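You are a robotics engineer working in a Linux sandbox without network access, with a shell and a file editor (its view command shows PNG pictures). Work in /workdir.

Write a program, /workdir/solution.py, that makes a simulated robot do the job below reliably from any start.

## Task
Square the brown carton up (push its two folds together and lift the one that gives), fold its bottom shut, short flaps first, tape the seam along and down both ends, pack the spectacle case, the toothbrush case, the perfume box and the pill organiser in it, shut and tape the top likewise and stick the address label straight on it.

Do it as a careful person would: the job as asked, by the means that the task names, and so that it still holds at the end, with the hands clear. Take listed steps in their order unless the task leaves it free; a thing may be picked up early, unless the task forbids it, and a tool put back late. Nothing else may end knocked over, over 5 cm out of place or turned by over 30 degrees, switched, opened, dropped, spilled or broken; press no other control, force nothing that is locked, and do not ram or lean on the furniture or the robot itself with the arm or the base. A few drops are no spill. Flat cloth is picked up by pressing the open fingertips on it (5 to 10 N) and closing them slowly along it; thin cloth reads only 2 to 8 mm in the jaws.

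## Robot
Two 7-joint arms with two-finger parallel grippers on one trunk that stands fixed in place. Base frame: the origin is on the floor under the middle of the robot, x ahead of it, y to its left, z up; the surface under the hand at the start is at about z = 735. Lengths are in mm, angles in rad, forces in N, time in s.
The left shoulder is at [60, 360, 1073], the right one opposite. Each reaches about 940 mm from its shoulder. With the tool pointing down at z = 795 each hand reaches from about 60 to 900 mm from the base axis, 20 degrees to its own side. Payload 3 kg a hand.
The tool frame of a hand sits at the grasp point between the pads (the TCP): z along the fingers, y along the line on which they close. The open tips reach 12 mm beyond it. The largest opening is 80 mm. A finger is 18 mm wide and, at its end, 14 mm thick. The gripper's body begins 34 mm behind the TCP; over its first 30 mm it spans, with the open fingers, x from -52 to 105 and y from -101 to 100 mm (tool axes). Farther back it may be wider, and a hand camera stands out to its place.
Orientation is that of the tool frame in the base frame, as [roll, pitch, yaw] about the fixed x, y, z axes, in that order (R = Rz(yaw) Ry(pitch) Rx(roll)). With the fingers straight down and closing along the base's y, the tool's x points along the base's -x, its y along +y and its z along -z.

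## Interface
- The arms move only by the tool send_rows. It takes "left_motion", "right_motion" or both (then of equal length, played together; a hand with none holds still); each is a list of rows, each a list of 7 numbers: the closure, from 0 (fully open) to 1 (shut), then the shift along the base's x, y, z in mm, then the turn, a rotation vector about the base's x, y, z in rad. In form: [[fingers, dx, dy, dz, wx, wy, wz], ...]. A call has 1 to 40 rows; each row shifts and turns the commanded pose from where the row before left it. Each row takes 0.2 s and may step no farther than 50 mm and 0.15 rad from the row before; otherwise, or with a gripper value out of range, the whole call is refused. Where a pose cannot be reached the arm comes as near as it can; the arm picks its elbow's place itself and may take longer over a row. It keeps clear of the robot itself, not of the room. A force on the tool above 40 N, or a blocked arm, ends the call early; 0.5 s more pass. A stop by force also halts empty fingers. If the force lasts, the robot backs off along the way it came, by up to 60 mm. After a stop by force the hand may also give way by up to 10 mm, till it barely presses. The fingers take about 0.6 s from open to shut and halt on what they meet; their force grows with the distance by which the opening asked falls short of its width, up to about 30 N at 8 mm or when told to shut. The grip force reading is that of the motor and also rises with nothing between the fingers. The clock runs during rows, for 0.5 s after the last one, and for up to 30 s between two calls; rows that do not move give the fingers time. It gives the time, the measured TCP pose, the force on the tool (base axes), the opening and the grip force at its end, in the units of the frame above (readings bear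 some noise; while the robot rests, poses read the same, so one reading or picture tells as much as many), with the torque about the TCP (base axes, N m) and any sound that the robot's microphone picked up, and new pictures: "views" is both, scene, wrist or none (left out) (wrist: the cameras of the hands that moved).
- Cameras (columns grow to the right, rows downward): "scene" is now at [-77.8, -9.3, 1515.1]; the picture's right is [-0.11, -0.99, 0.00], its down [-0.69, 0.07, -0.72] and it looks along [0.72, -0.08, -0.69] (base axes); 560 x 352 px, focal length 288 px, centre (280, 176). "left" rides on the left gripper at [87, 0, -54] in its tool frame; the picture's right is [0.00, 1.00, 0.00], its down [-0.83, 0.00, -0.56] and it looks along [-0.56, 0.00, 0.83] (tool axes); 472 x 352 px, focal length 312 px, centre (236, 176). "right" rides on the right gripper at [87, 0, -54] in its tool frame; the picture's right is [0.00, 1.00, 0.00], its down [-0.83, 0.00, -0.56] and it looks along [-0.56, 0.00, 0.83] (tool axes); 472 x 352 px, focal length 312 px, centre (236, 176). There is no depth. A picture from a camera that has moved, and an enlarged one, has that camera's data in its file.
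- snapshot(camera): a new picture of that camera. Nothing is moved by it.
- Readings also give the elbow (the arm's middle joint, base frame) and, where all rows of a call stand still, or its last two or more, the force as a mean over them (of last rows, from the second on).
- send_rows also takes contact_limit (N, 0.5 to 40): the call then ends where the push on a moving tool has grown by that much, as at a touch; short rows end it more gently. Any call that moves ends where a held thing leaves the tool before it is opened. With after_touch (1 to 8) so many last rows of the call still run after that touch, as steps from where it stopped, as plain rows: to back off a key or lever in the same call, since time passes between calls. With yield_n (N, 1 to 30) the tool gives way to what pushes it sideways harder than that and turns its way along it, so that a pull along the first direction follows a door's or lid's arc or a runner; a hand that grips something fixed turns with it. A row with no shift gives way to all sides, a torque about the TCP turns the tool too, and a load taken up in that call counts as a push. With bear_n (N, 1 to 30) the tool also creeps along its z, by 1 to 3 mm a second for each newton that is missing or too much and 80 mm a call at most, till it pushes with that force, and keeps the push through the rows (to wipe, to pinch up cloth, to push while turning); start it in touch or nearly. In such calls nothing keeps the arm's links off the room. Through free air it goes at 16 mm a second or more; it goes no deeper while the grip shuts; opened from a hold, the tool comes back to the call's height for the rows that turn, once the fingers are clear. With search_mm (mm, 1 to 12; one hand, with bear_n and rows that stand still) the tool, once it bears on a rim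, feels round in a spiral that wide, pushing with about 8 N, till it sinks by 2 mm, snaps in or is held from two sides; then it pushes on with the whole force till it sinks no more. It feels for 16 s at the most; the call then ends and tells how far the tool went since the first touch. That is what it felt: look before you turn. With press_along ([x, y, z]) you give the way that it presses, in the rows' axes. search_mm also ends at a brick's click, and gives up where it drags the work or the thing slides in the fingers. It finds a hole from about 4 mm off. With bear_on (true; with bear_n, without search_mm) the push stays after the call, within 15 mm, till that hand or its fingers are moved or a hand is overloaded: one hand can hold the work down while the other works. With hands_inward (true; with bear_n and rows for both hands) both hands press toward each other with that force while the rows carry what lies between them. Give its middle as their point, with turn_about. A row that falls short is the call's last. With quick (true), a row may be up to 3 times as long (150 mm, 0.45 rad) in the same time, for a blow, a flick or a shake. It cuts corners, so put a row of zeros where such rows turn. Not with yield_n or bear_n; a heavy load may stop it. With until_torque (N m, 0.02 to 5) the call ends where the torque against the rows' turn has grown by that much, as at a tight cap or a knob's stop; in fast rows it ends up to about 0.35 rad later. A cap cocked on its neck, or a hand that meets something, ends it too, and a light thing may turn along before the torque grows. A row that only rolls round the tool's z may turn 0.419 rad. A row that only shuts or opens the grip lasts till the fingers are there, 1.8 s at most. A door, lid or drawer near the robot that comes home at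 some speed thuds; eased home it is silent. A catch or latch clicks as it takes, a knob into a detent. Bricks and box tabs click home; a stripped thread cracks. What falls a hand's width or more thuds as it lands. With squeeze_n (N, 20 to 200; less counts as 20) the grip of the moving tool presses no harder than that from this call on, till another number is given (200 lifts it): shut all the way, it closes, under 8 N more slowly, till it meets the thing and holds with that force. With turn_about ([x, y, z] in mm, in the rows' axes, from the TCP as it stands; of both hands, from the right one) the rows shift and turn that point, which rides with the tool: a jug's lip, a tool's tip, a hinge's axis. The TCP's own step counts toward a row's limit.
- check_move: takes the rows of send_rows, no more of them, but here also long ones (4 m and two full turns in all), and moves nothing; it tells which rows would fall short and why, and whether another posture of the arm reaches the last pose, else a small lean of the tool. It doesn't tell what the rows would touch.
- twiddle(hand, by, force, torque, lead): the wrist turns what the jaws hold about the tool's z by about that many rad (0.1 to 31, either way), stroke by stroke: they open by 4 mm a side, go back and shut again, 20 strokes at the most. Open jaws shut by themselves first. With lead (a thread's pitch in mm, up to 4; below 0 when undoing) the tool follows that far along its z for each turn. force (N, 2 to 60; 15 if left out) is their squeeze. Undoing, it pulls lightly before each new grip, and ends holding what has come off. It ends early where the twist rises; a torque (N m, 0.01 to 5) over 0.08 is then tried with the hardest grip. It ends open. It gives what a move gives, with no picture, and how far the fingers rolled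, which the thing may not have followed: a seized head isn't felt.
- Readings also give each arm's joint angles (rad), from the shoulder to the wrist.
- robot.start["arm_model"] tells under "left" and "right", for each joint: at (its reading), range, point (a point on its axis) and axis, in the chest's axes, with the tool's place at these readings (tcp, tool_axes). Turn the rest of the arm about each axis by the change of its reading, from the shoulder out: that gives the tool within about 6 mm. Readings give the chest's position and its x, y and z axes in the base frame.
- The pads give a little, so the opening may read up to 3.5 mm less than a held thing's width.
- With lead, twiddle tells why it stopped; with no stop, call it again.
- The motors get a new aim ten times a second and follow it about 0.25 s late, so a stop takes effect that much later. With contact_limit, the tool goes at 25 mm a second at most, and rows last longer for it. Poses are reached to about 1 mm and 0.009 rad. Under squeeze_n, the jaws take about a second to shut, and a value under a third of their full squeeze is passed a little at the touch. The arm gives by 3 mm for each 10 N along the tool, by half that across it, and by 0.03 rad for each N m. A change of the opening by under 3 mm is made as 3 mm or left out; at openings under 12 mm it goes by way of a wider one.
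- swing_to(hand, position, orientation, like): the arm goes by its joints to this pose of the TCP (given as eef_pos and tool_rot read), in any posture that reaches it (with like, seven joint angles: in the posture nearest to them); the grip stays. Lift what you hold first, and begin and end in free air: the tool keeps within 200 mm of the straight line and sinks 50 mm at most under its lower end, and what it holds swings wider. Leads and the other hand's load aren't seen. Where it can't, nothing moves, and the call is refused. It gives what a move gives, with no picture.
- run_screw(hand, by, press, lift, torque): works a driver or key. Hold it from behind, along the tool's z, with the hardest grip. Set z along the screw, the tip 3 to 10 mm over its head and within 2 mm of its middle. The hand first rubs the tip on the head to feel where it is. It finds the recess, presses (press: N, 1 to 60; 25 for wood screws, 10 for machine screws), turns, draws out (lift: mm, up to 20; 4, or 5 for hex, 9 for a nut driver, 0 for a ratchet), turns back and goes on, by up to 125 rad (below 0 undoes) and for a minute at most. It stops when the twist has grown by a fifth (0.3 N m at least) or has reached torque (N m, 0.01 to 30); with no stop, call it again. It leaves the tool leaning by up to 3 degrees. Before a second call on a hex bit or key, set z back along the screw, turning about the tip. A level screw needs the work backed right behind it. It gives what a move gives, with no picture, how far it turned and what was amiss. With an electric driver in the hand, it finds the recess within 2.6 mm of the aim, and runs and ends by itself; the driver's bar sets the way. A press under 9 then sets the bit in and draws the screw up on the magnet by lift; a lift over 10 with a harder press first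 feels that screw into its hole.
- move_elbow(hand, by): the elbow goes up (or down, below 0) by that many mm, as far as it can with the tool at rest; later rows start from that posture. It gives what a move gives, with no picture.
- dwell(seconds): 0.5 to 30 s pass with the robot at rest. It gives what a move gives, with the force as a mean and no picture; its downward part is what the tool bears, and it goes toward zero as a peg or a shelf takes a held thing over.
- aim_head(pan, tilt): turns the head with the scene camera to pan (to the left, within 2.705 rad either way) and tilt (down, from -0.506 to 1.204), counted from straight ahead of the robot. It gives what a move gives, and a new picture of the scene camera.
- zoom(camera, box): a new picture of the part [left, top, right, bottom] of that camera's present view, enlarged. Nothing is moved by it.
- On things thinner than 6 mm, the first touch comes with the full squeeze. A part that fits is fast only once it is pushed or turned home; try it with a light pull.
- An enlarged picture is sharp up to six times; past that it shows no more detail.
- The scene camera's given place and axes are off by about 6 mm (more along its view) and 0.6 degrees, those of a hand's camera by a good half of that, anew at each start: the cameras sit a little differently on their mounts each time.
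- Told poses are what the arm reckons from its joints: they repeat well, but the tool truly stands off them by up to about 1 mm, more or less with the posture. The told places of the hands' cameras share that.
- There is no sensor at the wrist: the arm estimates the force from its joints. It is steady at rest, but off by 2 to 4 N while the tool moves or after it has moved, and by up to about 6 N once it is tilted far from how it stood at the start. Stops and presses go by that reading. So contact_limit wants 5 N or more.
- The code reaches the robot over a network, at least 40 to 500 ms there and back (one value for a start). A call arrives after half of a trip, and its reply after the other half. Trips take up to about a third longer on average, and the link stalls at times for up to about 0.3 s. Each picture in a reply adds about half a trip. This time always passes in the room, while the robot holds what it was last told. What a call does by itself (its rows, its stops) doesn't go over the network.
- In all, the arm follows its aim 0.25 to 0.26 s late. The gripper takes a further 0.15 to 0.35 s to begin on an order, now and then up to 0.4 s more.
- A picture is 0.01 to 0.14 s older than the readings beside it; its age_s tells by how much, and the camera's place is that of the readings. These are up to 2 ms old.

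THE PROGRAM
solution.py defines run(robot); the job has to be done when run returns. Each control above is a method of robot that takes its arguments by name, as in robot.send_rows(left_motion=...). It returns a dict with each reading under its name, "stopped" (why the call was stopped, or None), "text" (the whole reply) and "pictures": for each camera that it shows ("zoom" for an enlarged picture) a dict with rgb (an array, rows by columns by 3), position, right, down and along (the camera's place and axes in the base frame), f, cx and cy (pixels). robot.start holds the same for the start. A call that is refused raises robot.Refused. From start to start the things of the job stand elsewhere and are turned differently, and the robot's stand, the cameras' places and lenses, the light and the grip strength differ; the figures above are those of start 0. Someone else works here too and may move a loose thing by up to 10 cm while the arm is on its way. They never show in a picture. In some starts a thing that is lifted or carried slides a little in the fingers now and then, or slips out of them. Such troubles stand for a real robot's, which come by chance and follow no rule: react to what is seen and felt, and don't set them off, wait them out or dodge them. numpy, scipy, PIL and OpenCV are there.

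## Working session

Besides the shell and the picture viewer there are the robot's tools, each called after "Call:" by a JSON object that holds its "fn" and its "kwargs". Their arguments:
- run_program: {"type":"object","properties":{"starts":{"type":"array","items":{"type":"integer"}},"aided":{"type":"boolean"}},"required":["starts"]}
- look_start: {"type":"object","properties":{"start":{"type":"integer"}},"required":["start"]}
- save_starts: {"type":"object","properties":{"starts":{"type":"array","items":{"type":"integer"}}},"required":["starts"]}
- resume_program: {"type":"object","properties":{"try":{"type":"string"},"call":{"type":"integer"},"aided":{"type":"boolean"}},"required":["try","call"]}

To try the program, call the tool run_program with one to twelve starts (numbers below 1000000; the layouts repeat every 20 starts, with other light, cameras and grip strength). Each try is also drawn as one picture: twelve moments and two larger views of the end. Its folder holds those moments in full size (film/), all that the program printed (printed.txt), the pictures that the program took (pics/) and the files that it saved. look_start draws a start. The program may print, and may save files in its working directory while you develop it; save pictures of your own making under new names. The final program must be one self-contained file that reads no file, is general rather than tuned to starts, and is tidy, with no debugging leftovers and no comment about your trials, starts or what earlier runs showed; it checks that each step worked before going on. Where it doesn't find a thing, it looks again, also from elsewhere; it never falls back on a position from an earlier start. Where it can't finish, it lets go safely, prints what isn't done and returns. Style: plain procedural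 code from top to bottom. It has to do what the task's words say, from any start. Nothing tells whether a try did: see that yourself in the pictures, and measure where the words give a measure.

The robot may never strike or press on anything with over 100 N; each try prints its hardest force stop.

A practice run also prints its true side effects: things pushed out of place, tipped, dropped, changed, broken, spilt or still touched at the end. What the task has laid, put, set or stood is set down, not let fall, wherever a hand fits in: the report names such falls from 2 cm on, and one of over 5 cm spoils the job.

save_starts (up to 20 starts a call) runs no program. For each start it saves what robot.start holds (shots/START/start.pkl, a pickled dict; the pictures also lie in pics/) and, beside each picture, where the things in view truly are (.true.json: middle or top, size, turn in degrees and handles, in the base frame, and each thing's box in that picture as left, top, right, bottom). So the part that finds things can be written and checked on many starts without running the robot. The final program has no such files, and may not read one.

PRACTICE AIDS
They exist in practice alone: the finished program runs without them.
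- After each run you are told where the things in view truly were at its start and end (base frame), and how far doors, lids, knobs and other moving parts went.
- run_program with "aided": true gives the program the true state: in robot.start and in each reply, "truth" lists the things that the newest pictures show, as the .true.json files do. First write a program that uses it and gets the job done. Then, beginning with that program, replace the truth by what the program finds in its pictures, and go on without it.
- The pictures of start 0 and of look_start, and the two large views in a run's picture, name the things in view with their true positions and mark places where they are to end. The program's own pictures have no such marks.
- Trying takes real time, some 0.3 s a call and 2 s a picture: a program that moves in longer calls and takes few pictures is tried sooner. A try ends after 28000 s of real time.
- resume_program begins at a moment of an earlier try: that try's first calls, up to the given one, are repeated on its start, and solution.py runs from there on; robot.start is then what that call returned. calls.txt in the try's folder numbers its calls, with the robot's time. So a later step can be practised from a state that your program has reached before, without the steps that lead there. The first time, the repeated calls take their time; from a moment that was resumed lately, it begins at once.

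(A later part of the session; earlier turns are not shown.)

View /workdir/m.png

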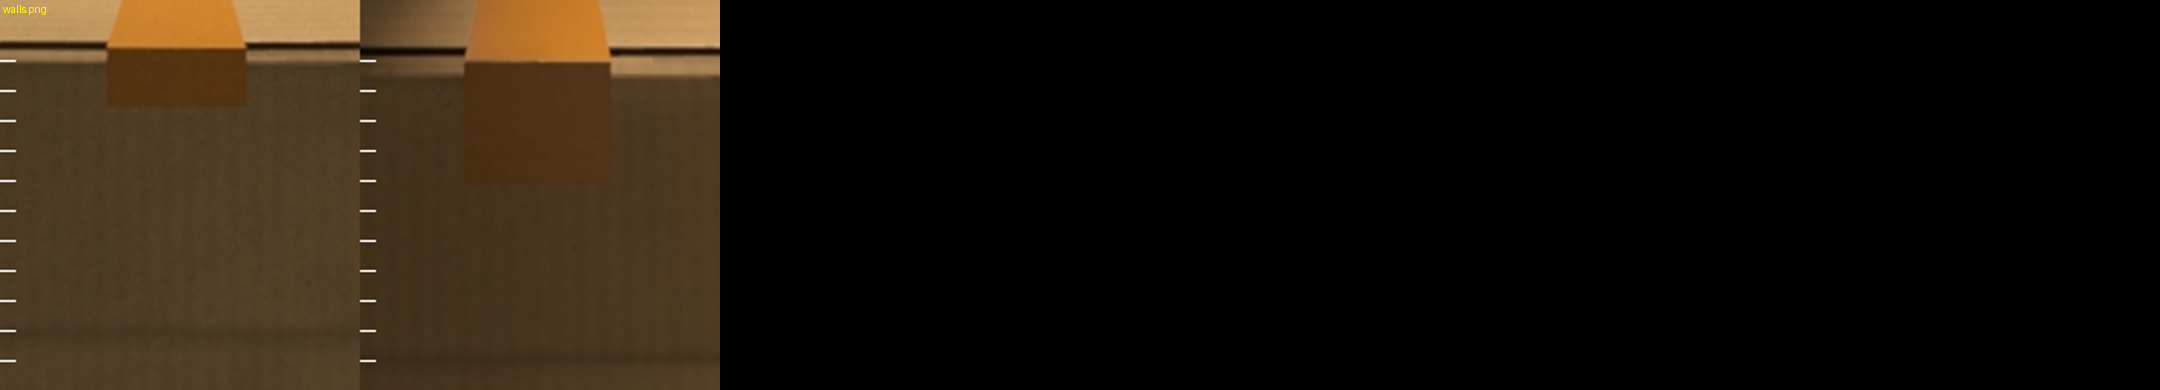

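```bash
cd /workdir; ls; ls dev; cat dev/lib0.py
```

```text
dev
m.png
pics
runs
shots
solution.py
start0
L.py
L2.py
e1.py
e10.py
e11.py
e12.py
e13.py
e14.py
e15.py
e16.py
e17.py
e18.py
e19.py
e2.py
e20.py
e21.py
e22.py
e23.py
e24.py
e25.py
e26.py
e27.py
e28.py
e29.py
e3.py
e30.py
e31.py
e32.py
e33.py
e4.py
e5.py
e6.py
e7.py
e8.py
e9.py
fake.py
kin.py
last.sh
lg.sh
lib0.py
lib1.py
lib2.py
mk.sh
mont.py
vt.py
import numpy as np, json, time
from scipy.spatial.transform import Rotation as Rot
from PIL import Image
np.set_printoptions(precision=1,suppress=True,linewidth=200)
S={}
import builtins
def print(*a):
    with open('log.txt','a') as f: builtins.print(*a,file=f)
TR={}
D=np.diag([-1.,1,-1])
def V(*a): return np.array(a,float)
def unit(v): v=np.array(v,float); return v/np.linalg.norm(v)
def rot(axis,deg): return Rot.from_rotvec(unit(axis)*np.radians(deg)).as_matrix()
def frame(z,y):
    z=unit(z); y=np.array(y,float); y=unit(y-z*(y@z)); return np.column_stack([np.cross(y,z),y,z])
def note(r):
    for k,v in r.items():
        if k not in('pictures','truth'): S[k]=v
    if r.get('truth'):
        t=r['truth']
        t=t['things'] if isinstance(t,dict) else t
        for x in t: TR[x['name']]=x
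        S['seen']=[x['name'] for x in t]
    return r
def init(robot):
    S['robot']=robot; note(robot.start); S['n']=0
    S['g']={h:float(np.clip(1-S[h+'_width']/80,0,1)) if S[h+'_grasp_force']<5 else 1. for h in('left','right')}
    S['cmd']={h:pose(h) for h in('left','right')}
def pose(h):
    return np.array(S[h+'_eef_pos'],float), Rot.from_euler('xyz',S[h+'_tool_rot']).as_matrix()
def extra():
    return ' | '.join(l for l in S['text'].split('\n') if not any(l.startswith(k) for k in('time_s','left_','right_','chest','head pan','pictures','stops so')) and 'joints allow' not in l).replace('the force on the tool changed by as much as was asked; the commanded pose now lies on the row\'s line, as far along as the tool got','TOUCH')
def show(tag=''):
    print(f"[{S['n']}] {tag} t={S['time_s']}",*[f"{h[0]}: p{np.array(S[h+'_eef_pos'])} F{np.array(S[h+'_contact_force'])} w{S[h+'_width']} g{S[h+'_grasp_force']}" for h in('left','right')],extra())
def call(name,**k):
    S['n']+=1
    return note(getattr(S['robot'],name)(**k))
def path(way,step=45,turn=.14,**k):
    """way: {hand:[(p,R[,g]),...]} equal lengths"""
    rows={h:[] for h in way}; cur=dict(S['cmd'])
    N=len(next(iter(way.values())))
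    for i in range(N):
        dd={}
        for h in way:
            w=way[h][i]; p0,R0=cur[h]
            p=p0 if w[0] is None else np.array(w[0],float); R=R0 if w[1] is None else w[1]
            if len(w)>2: S['g'][h]=w[2]
            dd[h]=(p-p0,Rot.from_matrix(R@R0.T).as_rotvec()); cur[h]=(p,R)
        n=max(int(max(np.linalg.norm(d)/step,np.linalg.norm(w)/turn)-1e-6)+1 for d,w in dd.values())
        for h in way: rows[h]+=[[float(S['g'][h]),*map(float,dd[h][0]/n),*map(float,dd[h][1]/n)]]*n
    n=len(next(iter(rows.values()))); c=(n+39)//40; m=(n+c-1)//c
    for i in range(0,n,m):
        r=call('send_rows',**{h+'_motion':rows[h][i:i+m] for h in way},**k)
        if r['stopped']: break
    for h in way: S['cmd'][h]=pose(h) if (r['stopped'] or 'bear_n' in k or 'yield_n' in k) else cur[h]
    return r
def go(h,p=None,R=None,g=None,**k):
    return path({h:[(p,R) if g is None else (p,R,g)]},**k)
def by(h,d,**k): return go(h,S['cmd'][h][0]+np.array(d,float),**k)
def grip(h,g,**k): return go(h,None,None,g,**k)
def keep(r,cam,name):
    P=r['pictures'][cam]
    Image.fromarray(P['rgb']).save(name+'.png')
    json.dump({k:(v.tolist() if hasattr(v,'tolist') else v) for k,v in P.items() if k!='rgb'},open(name+'.json','w'))
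    return P
def snap(cam,name):
    P=keep(call('snapshot',camera=cam),cam,name); S['pic_'+cam]=P; return P
def px(P,X):
    d=np.array(X,float)-P['position']; z=d@P['along']
    return np.stack([P['cx']+P['f']*(d@P['right'])/z,P['cy']+P['f']*(d@P['down'])/z],-1)
def zoom_at(cam,X,half,name):
    if cam!='scene' or 'pic_scene' not in S: S['pic_'+cam]=call('snapshot',camera=cam)['pictures'][cam]
    P=S['pic_'+cam]; H,W=P['rgb'].shape[:2]
    u,v=px(P,X); w=min(W/2,half*P['f']/((np.array(X)-P['position'])@P['along'])); h=w*H/W
    u=np.clip(u,w,W-w); v=np.clip(v,h,H-h)
    return keep(call('zoom',camera=cam,box=[int(u-w),int(v-h),int(u+w),int(v+h)]),'zoom',name)
def head(pan,tilt):
    r=call('aim_head',pan=pan,tilt=tilt); S['pic_scene']=r['pictures']['scene']
def carton():
    c=TR.get('brown carton')
    print('    C',c and [c[k] for k in('centre','yaw','tilt')],'' if 'brown carton' in S['seen'] else '(old)',' '.join(''.join(w[0] for w in n.split()[2:]).replace('f','F',1 if 'front' in n else 0).rstrip('f')+'=%g'%t['now'] for n,t in sorted(TR.items()) if 'now' in t and n in S['seen']))
def cam_pose(X,along,right,dist):
    """tool pose that puts the hand camera at dist from X, looking along"""
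    a=unit(along); r=unit(np.array(right,float)-a*(a@np.array(right,float))); d=np.cross(a,r)
    C=np.column_stack([r,d,a]); Ct=np.array([[0,1,0],[-.8277,0,-.5611],[-.5611,0,.8277]]).T
    R=C@Ct.T; R=Rot.from_matrix(R).as_matrix()
    return np.array(X,float)-a*dist-R@V(87,0,-54),R
np.set_printoptions(precision=1)
def joints(*hs):
    for h in hs or('left','right'): print('    q',h[0],[round(v,2) for v in S[h+'_joint angles']],'elbow',np.array(S[h+'_elbow']).round())
def st(tag):
    show(tag); carton()
def gun():
    g=TR.get('red tape gun')
    if 'red tape gun' not in S['seen']: print('    gun unseen'); return
    p,R=pose('right'); print('    G',g['centre'],g['yaw'],g['tilt'],'in tool: centre',R.T@(np.array(g['centre'])-p),'handle',R.T@(np.array(g['handles'][0])-p),'T',S['right_ft_torque'])
```

```bash
cd /workdir; cat dev/lib1.py; cat dev/lib2.py
```

```text
LIM=np.array([[-2.862,2.862],[-1.727,1.727],[-2.862,2.862],[.105,3.036],[-2.862,2.862],[-.575,3.124],[-3.647,2.076]])
SH={'left':V(60,360,1073),'right':V(60,-360,1073)}
SG={'left':V(-1,1,-1,1,-1,1,-1),'right':np.ones(7)}
def about(i,t):
    t=np.asarray(t,float); M=np.zeros(t.shape+(3,3)); j,k=(i+1)%3,(i+2)%3
    M[...,i,i]=1; M[...,j,j]=M[...,k,k]=np.cos(t); M[...,k,j]=np.sin(t); M[...,j,k]=-np.sin(t); return M
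OFF=[V(0,0,0),V(0,0,0),V(0,0,316),V(82.5,0,0),V(-82.5,0,384),V(0,0,0),V(-88,0,0)]
def chain(h,q):
    q=np.asarray(q,float)*SG[h]; R=np.eye(3); p=SH[h]; out=[]
    for i in range(7):
        p=p+R@OFF[i]; R=R@about(1 if i%2 else 2,q[...,i]); out.append((p+0*R[...,0],R))
    return out+[(p+207*R[...,2],R)]
def postures(h,p,R,n=240):
    q7=np.tile(np.linspace(-np.pi,np.pi,n,endpoint=False),4); b5=np.repeat([0,0,1,1],n); b2=np.repeat([1,-1,1,-1],n)
    R6=R@about(2,-q7); W=p-207*R[:,2]+88*R6[...,0]-SH[h]
    A,B=316*384-82.5**2,82.5*700
    with np.errstate(invalid='ignore'):
        q4=np.arctan2(B,A)+np.arccos(((W**2).sum(1)-2*82.5**2-316**2-384**2)/2/np.hypot(A,B))
        u=about(1,-q4)@V(82.5,0,316)+OFF[4]; w=np.einsum('nji,nj->ni',R6,W)
        q5=np.arcsin(-w[:,1]/u[:,0])
    q5=np.where(b5,np.pi-q5,q5)
    q6=np.arctan2(u[:,0]*np.cos(q5),u[:,2])-np.arctan2(w[:,0],w[:,2])
    R3=R6@about(1,-q6)@about(2,-q5)@about(1,-q4)
    q2=b2*np.arccos(np.clip(R3[:,2,2],-1,1)); q1=np.arctan2(b2*R3[:,1,2],b2*R3[:,0,2]); q3=np.arctan2(b2*R3[:,2,1],-b2*R3[:,2,0])
    Q=np.stack([q1,q2,q3,q4,q5,q6,q7],1)*SG[h]; mid=LIM.mean(1)
    Q=Q[np.isfinite(Q).all(1)]; Q=(Q-mid+np.pi)%(2*np.pi)-np.pi+mid
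    return Q[((Q>LIM[:,0])&(Q<LIM[:,1])).all(1)]
BALLS=[(2,(0,0,0),58),(2,(0,0,-100),62),(3,(0,68,0),50),(3,(0,-68,0),50),(3,(-82.5,0,80),60),(4,(0,0,-200),62),(4,(0,0,0),58),(4,(0,85,0),48),(4,(0,-85,0),48),(6,(0,0,-35),50),(6,(0,0,60),50),
       (7,(0,70,-66),36),(7,(0,-70,-66),36),(7,(87,0,-62),24)]
RAD=np.array([b[2] for b in BALLS])
def balls(h,Q):
    c=chain(h,Q); return np.stack([c[i][0]+c[i][1]@V(*o) for i,o,r in BALLS],-2)
def qnow(h): return np.array(S[h+'_joint angles'])
def ymin(Q):
    B=balls('right',Q); return np.where(B[...,0]-RAD<560,B[...,1]-RAD,B[...,1]-RAD+120).min(-1)
def posture(h,p,R,near=None,wall=-500):
    Q=postures(h,np.array(p,float),R)
    if not len(Q): return None
    near=V(0,.4,0,1.8,0,1,-.8) if near is None else near
    m=np.minimum(Q-LIM[:,0],LIM[:,1]-Q)
    c=((Q-near)**2*V(1,1,1,.3,.3,.3,.2)).sum(1)+20*(np.clip(.5-m,0,None)**2).sum(1)
    if h=='right': c+=(np.clip(wall+30-ymin(Q),0,None)/20)**2
    return Q[c.argmin()]
def swing(h,p=None,R=None,q=None):
    if p is None: p,R=chain(h,q)[-1]
    if q is None: q=posture(h,p,R)
    r=call('swing_to',hand=h,position=[float(v) for v in p],orientation=[float(v) for v in Rot.from_matrix(R).as_euler('xyz')],like=[float(v) for v in q])
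    S['cmd'][h]=pose(h); return r
REST=V(0,-.5,0,1.9,0,1.74,0)
def joints(*hs):
    for h in hs or('left','right'): print('    q',h[0],[round(v,2) for v in S[h+'_joint angles']],'ymin %d'%ymin(qnow(h)) if h=='right' else '')
def call(name,**k):
    S['n']+=1
    r=note(getattr(S['robot'],name)(**k))
    if r.get('stopped') and 'contact_limit' not in k: show('STOPPED '+name)
    elif 'out of reach' in r['text']: show('REACH')
    return r
UP=V(0,0,1)
def box():
    call('snapshot',camera='scene')
    c=TR['brown carton']; t=np.radians(c['yaw']); u=V(np.cos(t),np.sin(t),0); n=np.cross(UP,u)
    C=np.array(TR['brown carton inside']['top']); C[2]=0
    if u[1]<0: u=-u
    return C,u,np.cross(u,UP)
def flaps():
    print('    ',TR['brown carton inside']['top'],TR['brown carton']['yaw'],TR['brown carton']['tilt'],' '.join(''.join(w[0] for w in n.split()[2:4]).replace('f','F')+'=%g'%t['now'] for n,t in sorted(TR.items()) if 'now' in t and n in S['seen'] and (abs(t['now'])>1)))
def track(h,q,poses,gain=0.,rest=None):
    """joint paths (steps, postures, 7) that the arm takes from the postures q along the poses"""
    q=np.atleast_2d(np.array(q,float)); out=[]
    for p,R in poses:
        for _ in range(3):
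            c=chain(h,q); t,Q=c[-1]
            A=np.stack([c[i][1][...,1 if i%2 else 2]*SG[h][i] for i in range(7)],1); P=np.stack([c[i][0] for i in range(7)],1)
            J=np.concatenate([np.cross(A,t[:,None]-P)/1000,A],2)
            e=np.concatenate([(p-t)/1000,Rot.from_matrix(R@Q.transpose(0,2,1)).as_rotvec()],1)
            q=q+np.clip((J@np.linalg.solve(J.transpose(0,2,1)@J+1e-4*np.eye(6),e[...,None]))[...,0],-.3,.3)
        out.append(q)
    return np.array(out)
def between(a,b,step=25,turn=.1):
    d=b[0]-a[0]; w=Rot.from_matrix(b[1]@a[1].T).as_rotvec(); n=int(max(np.linalg.norm(d)/step,np.linalg.norm(w)/turn))+1
    return [(a[0]+d*s,Rot.from_rotvec(w*s).as_matrix()@a[1]) for s in np.arange(1,n+1)/n]
WALL=[-560.]
def strain(h,Q):
    m=np.minimum(Q-LIM[:,0],LIM[:,1]-Q); m[...,3]=np.minimum(m[...,3],Q[...,3]-.45)
    c=(np.clip(1-m/.35,0,None)**2).sum(-1)*10
    B=balls(h,Q)
    c=c+(np.clip(1-(B[...,:11,2]-RAD[:11]-790)/30,0,None)**2).sum(-1)
    if h=='right': c=c+10*np.clip(1-(ymin(Q)-WALL[0])/40,0,None)**2
    return c
def dense(poses):
    return [poses[0]]+[x for a,b in zip(poses,poses[1:]) for x in between(a,b,40,.15)]
def plan(h,*routes):
    best=(1e9,None,None)
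    for r in routes:
        P=dense([x[:2] for x in r]); Q=postures(h,*P[0],n=120)
        if not len(Q): continue
        T=track(h,Q,P); miss=np.linalg.norm(chain(h,T)[-1][0]-np.array([p for p,R in P])[:,None],axis=-1)
        c=(strain(h,T)+miss**2).max(0)+((T[...,2]**2+T[...,1]**2).mean(0))*.5+.05*((Q-qnow(h))**2).sum(1)
        i=c.argmin()
        if c[i]<best[0]: best=(c[i],Q[i],r)
    return best
def flipped(r): return [(w[0],w[1]@np.diag([-1.,-1,1]),*w[2:]) for w in r]
def enter(h,*routes):
    c,q,r=plan(h,*routes); print('    plan',h,'%.1f'%c,q.round(2).tolist(),'route',[i for i,x in enumerate(routes) if x is r]); swing(h,r[0][0],r[0][1],q); return r
def both(W,**k): return path({h:W[h] for h in W},**k)
def axes(psi): u=rot(UP,psi)@V(1,0,0); return u,np.cross(u,UP)
def reyaw(C,u,C2,psi2,Z0):
    psi=np.degrees(np.arctan2(u[1],u[0])); opts={}
    for h in('left','right'):
        routes=[]
        for turn in((psi2-psi)%180,(psi2-psi)%180-180):
            for side in(1,-1):
                def at(s,dz=0):
                    uu,w=axes(psi+turn*s); return (C+(C2-C)*s+w*side*86.7+UP*(Z0+67+dz),frame(-UP,w))
                r=[at(0,70)]+[at(s) for s in np.linspace(0,1,9)]+[at(1,70)]; routes+=[r,flipped(r)]
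        opts[h]=(plan(h,*routes)[0],routes)
    h=min(opts,key=lambda h:opts[h][0]); grip(h,.4); r=enter(h,*opts[h][1])
    go(h,*r[1],step=20); grip(h,1); path({h:r[2:-1]},step=15,turn=.08); grip(h,.4); go(h,*r[-1]); swing(h,q=REST)
sin=lambda a:np.sin(np.radians(a)); cos=lambda a:np.cos(np.radians(a))
GP=28
RG=frame(V(sin(GP),0,-cos(GP)),np.cross(V(sin(GP),0,-cos(GP)),V(1,0,0)))
def gunpose(C,u,Z0,s,h,t,tcp=V(46,0,3),b=0):
    w=np.cross(u,UP); a=-(u*sin(t)+UP*cos(t)); G=np.column_stack([a,np.cross(-w,a),-w])
    return C+u*s+w*b+UP*(Z0+h)+G@(tcp-V(236,-33,0)),G@RG
def others():
    for n in S['seen']:
        if 'tape' in n and n!='red tape gun' or 'strip' in n: print('   ',TR[n])
OBST=[]
def clearance(h,Q):
    B=balls(h,Q)[...,:11,:]; d=np.full(B.shape[:-2],999.)
    for C,u,half in OBST:
        e=np.abs((B-C)@np.column_stack([u,np.cross(UP,u),UP]))-half
        d=np.minimum(d,(np.linalg.norm(np.clip(e,0,None),axis=-1)-RAD[:11]).min(-1))
    return d
strain0=strain
def strain(h,Q): return strain0(h,Q)+10*np.clip(1-clearance(h,Q)/30,0,None)**2
def holds(C,u,Z0):
    w=np.cross(u,UP); at=lambda a,b,c:C+u*a+w*b+UP*(Z0+c)
    def mid(h,a=20):
        z=-u*cos(52)-UP*sin(52); return at(a,0,h+7.5)-12*z,frame(z,np.cross(z,UP)),0.
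    def side(h,a=10):
        z=-w*sin(20)-UP*cos(20); return at(a,68,h+5)-12*z,frame(z,np.cross(z,w)),0.
    return mid,side
def bear(h,n=18): return path({h:[(None,None)]*8},bear_n=n,press_along=[0,0,-1],bear_on=True)
def holds(C,u,Z0):
    w=np.cross(u,UP)
    def hold(a,b,h,az,g,lean):
        o=w*cos(az)+u*sin(az); z=-o*sin(lean)-UP*cos(lean); return C+u*a+w*b+UP*(Z0+h+2+9*sin(lean))-12*z,frame(z,np.cross(z,o)),g
    return lambda h:hold(58,-2,h,42,0,24),lambda h:hold(60,60,h,18,.4,45)
OTHER={'left':[],'right':[]}
GUNB=[((-45,0,0),20),((132,27,0),55),((200,-15,0),30),((236,-33,0),25)]
def sweep(h,q,route,gun=False):
    P=dense([x[:2] for x in route]); B=balls(h,track(h,q,P)[:,0]); r=RAD
    if gun: B=np.concatenate([B,[[p+R@RG.T@(V(*x)-V(46,0,3)) for x,_ in GUNB] for p,R in P]],1); r=np.r_[r,[x[1] for x in GUNB]]
    return B[::2].reshape(-1,3),np.tile(r,len(B[::2]))
def strain(h,Q):
    c=strain0(h,Q)+10*np.clip(1-clearance(h,Q)/30,0,None)**2
    for B,r in OTHER[h]:
        L=balls(h,Q)[...,:11,:]; d=(np.sqrt(np.clip((L**2).sum(-1)[...,None]-2*L@B.T+(B**2).sum(1),0,None))-r).min(-1)-RAD[:11]
        c=c+10*np.clip(1-d.min(-1)/50,0,None)**2
    return c
PARK=REST+V(.7,0,0,0,0,0,0)
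def walls(C,u,Z0):
    w=np.cross(u,UP); out=[]
    for h,sg,P in(('left',1,cam_pose(C+u*123+UP*(Z0-30),-u-UP*.6,np.cross(-u,UP),220)),('right',-1,cam_pose(C-u*123+UP*(Z0-30),u-UP*1.0,-w,210))):
        swing(h,*P); pic=snap(h,'w'+h); a,b=np.meshgrid(np.linspace(-60,60,180),np.linspace(20,-110,195))
        uv=px(pic,(C+u*123.5*sg+UP*(Z0+1.75)+a[...,None]*w+b[...,None]*UP).reshape(-1,3)).reshape(195,180,2).astype('float32')
        import cv2
        im=cv2.remap(pic['rgb'],uv[...,0],uv[...,1],1); im[30::15,:8]=255; out.append(im)
    Image.fromarray(np.hstack(out)).resize((720,390)).save('walls.png')
```

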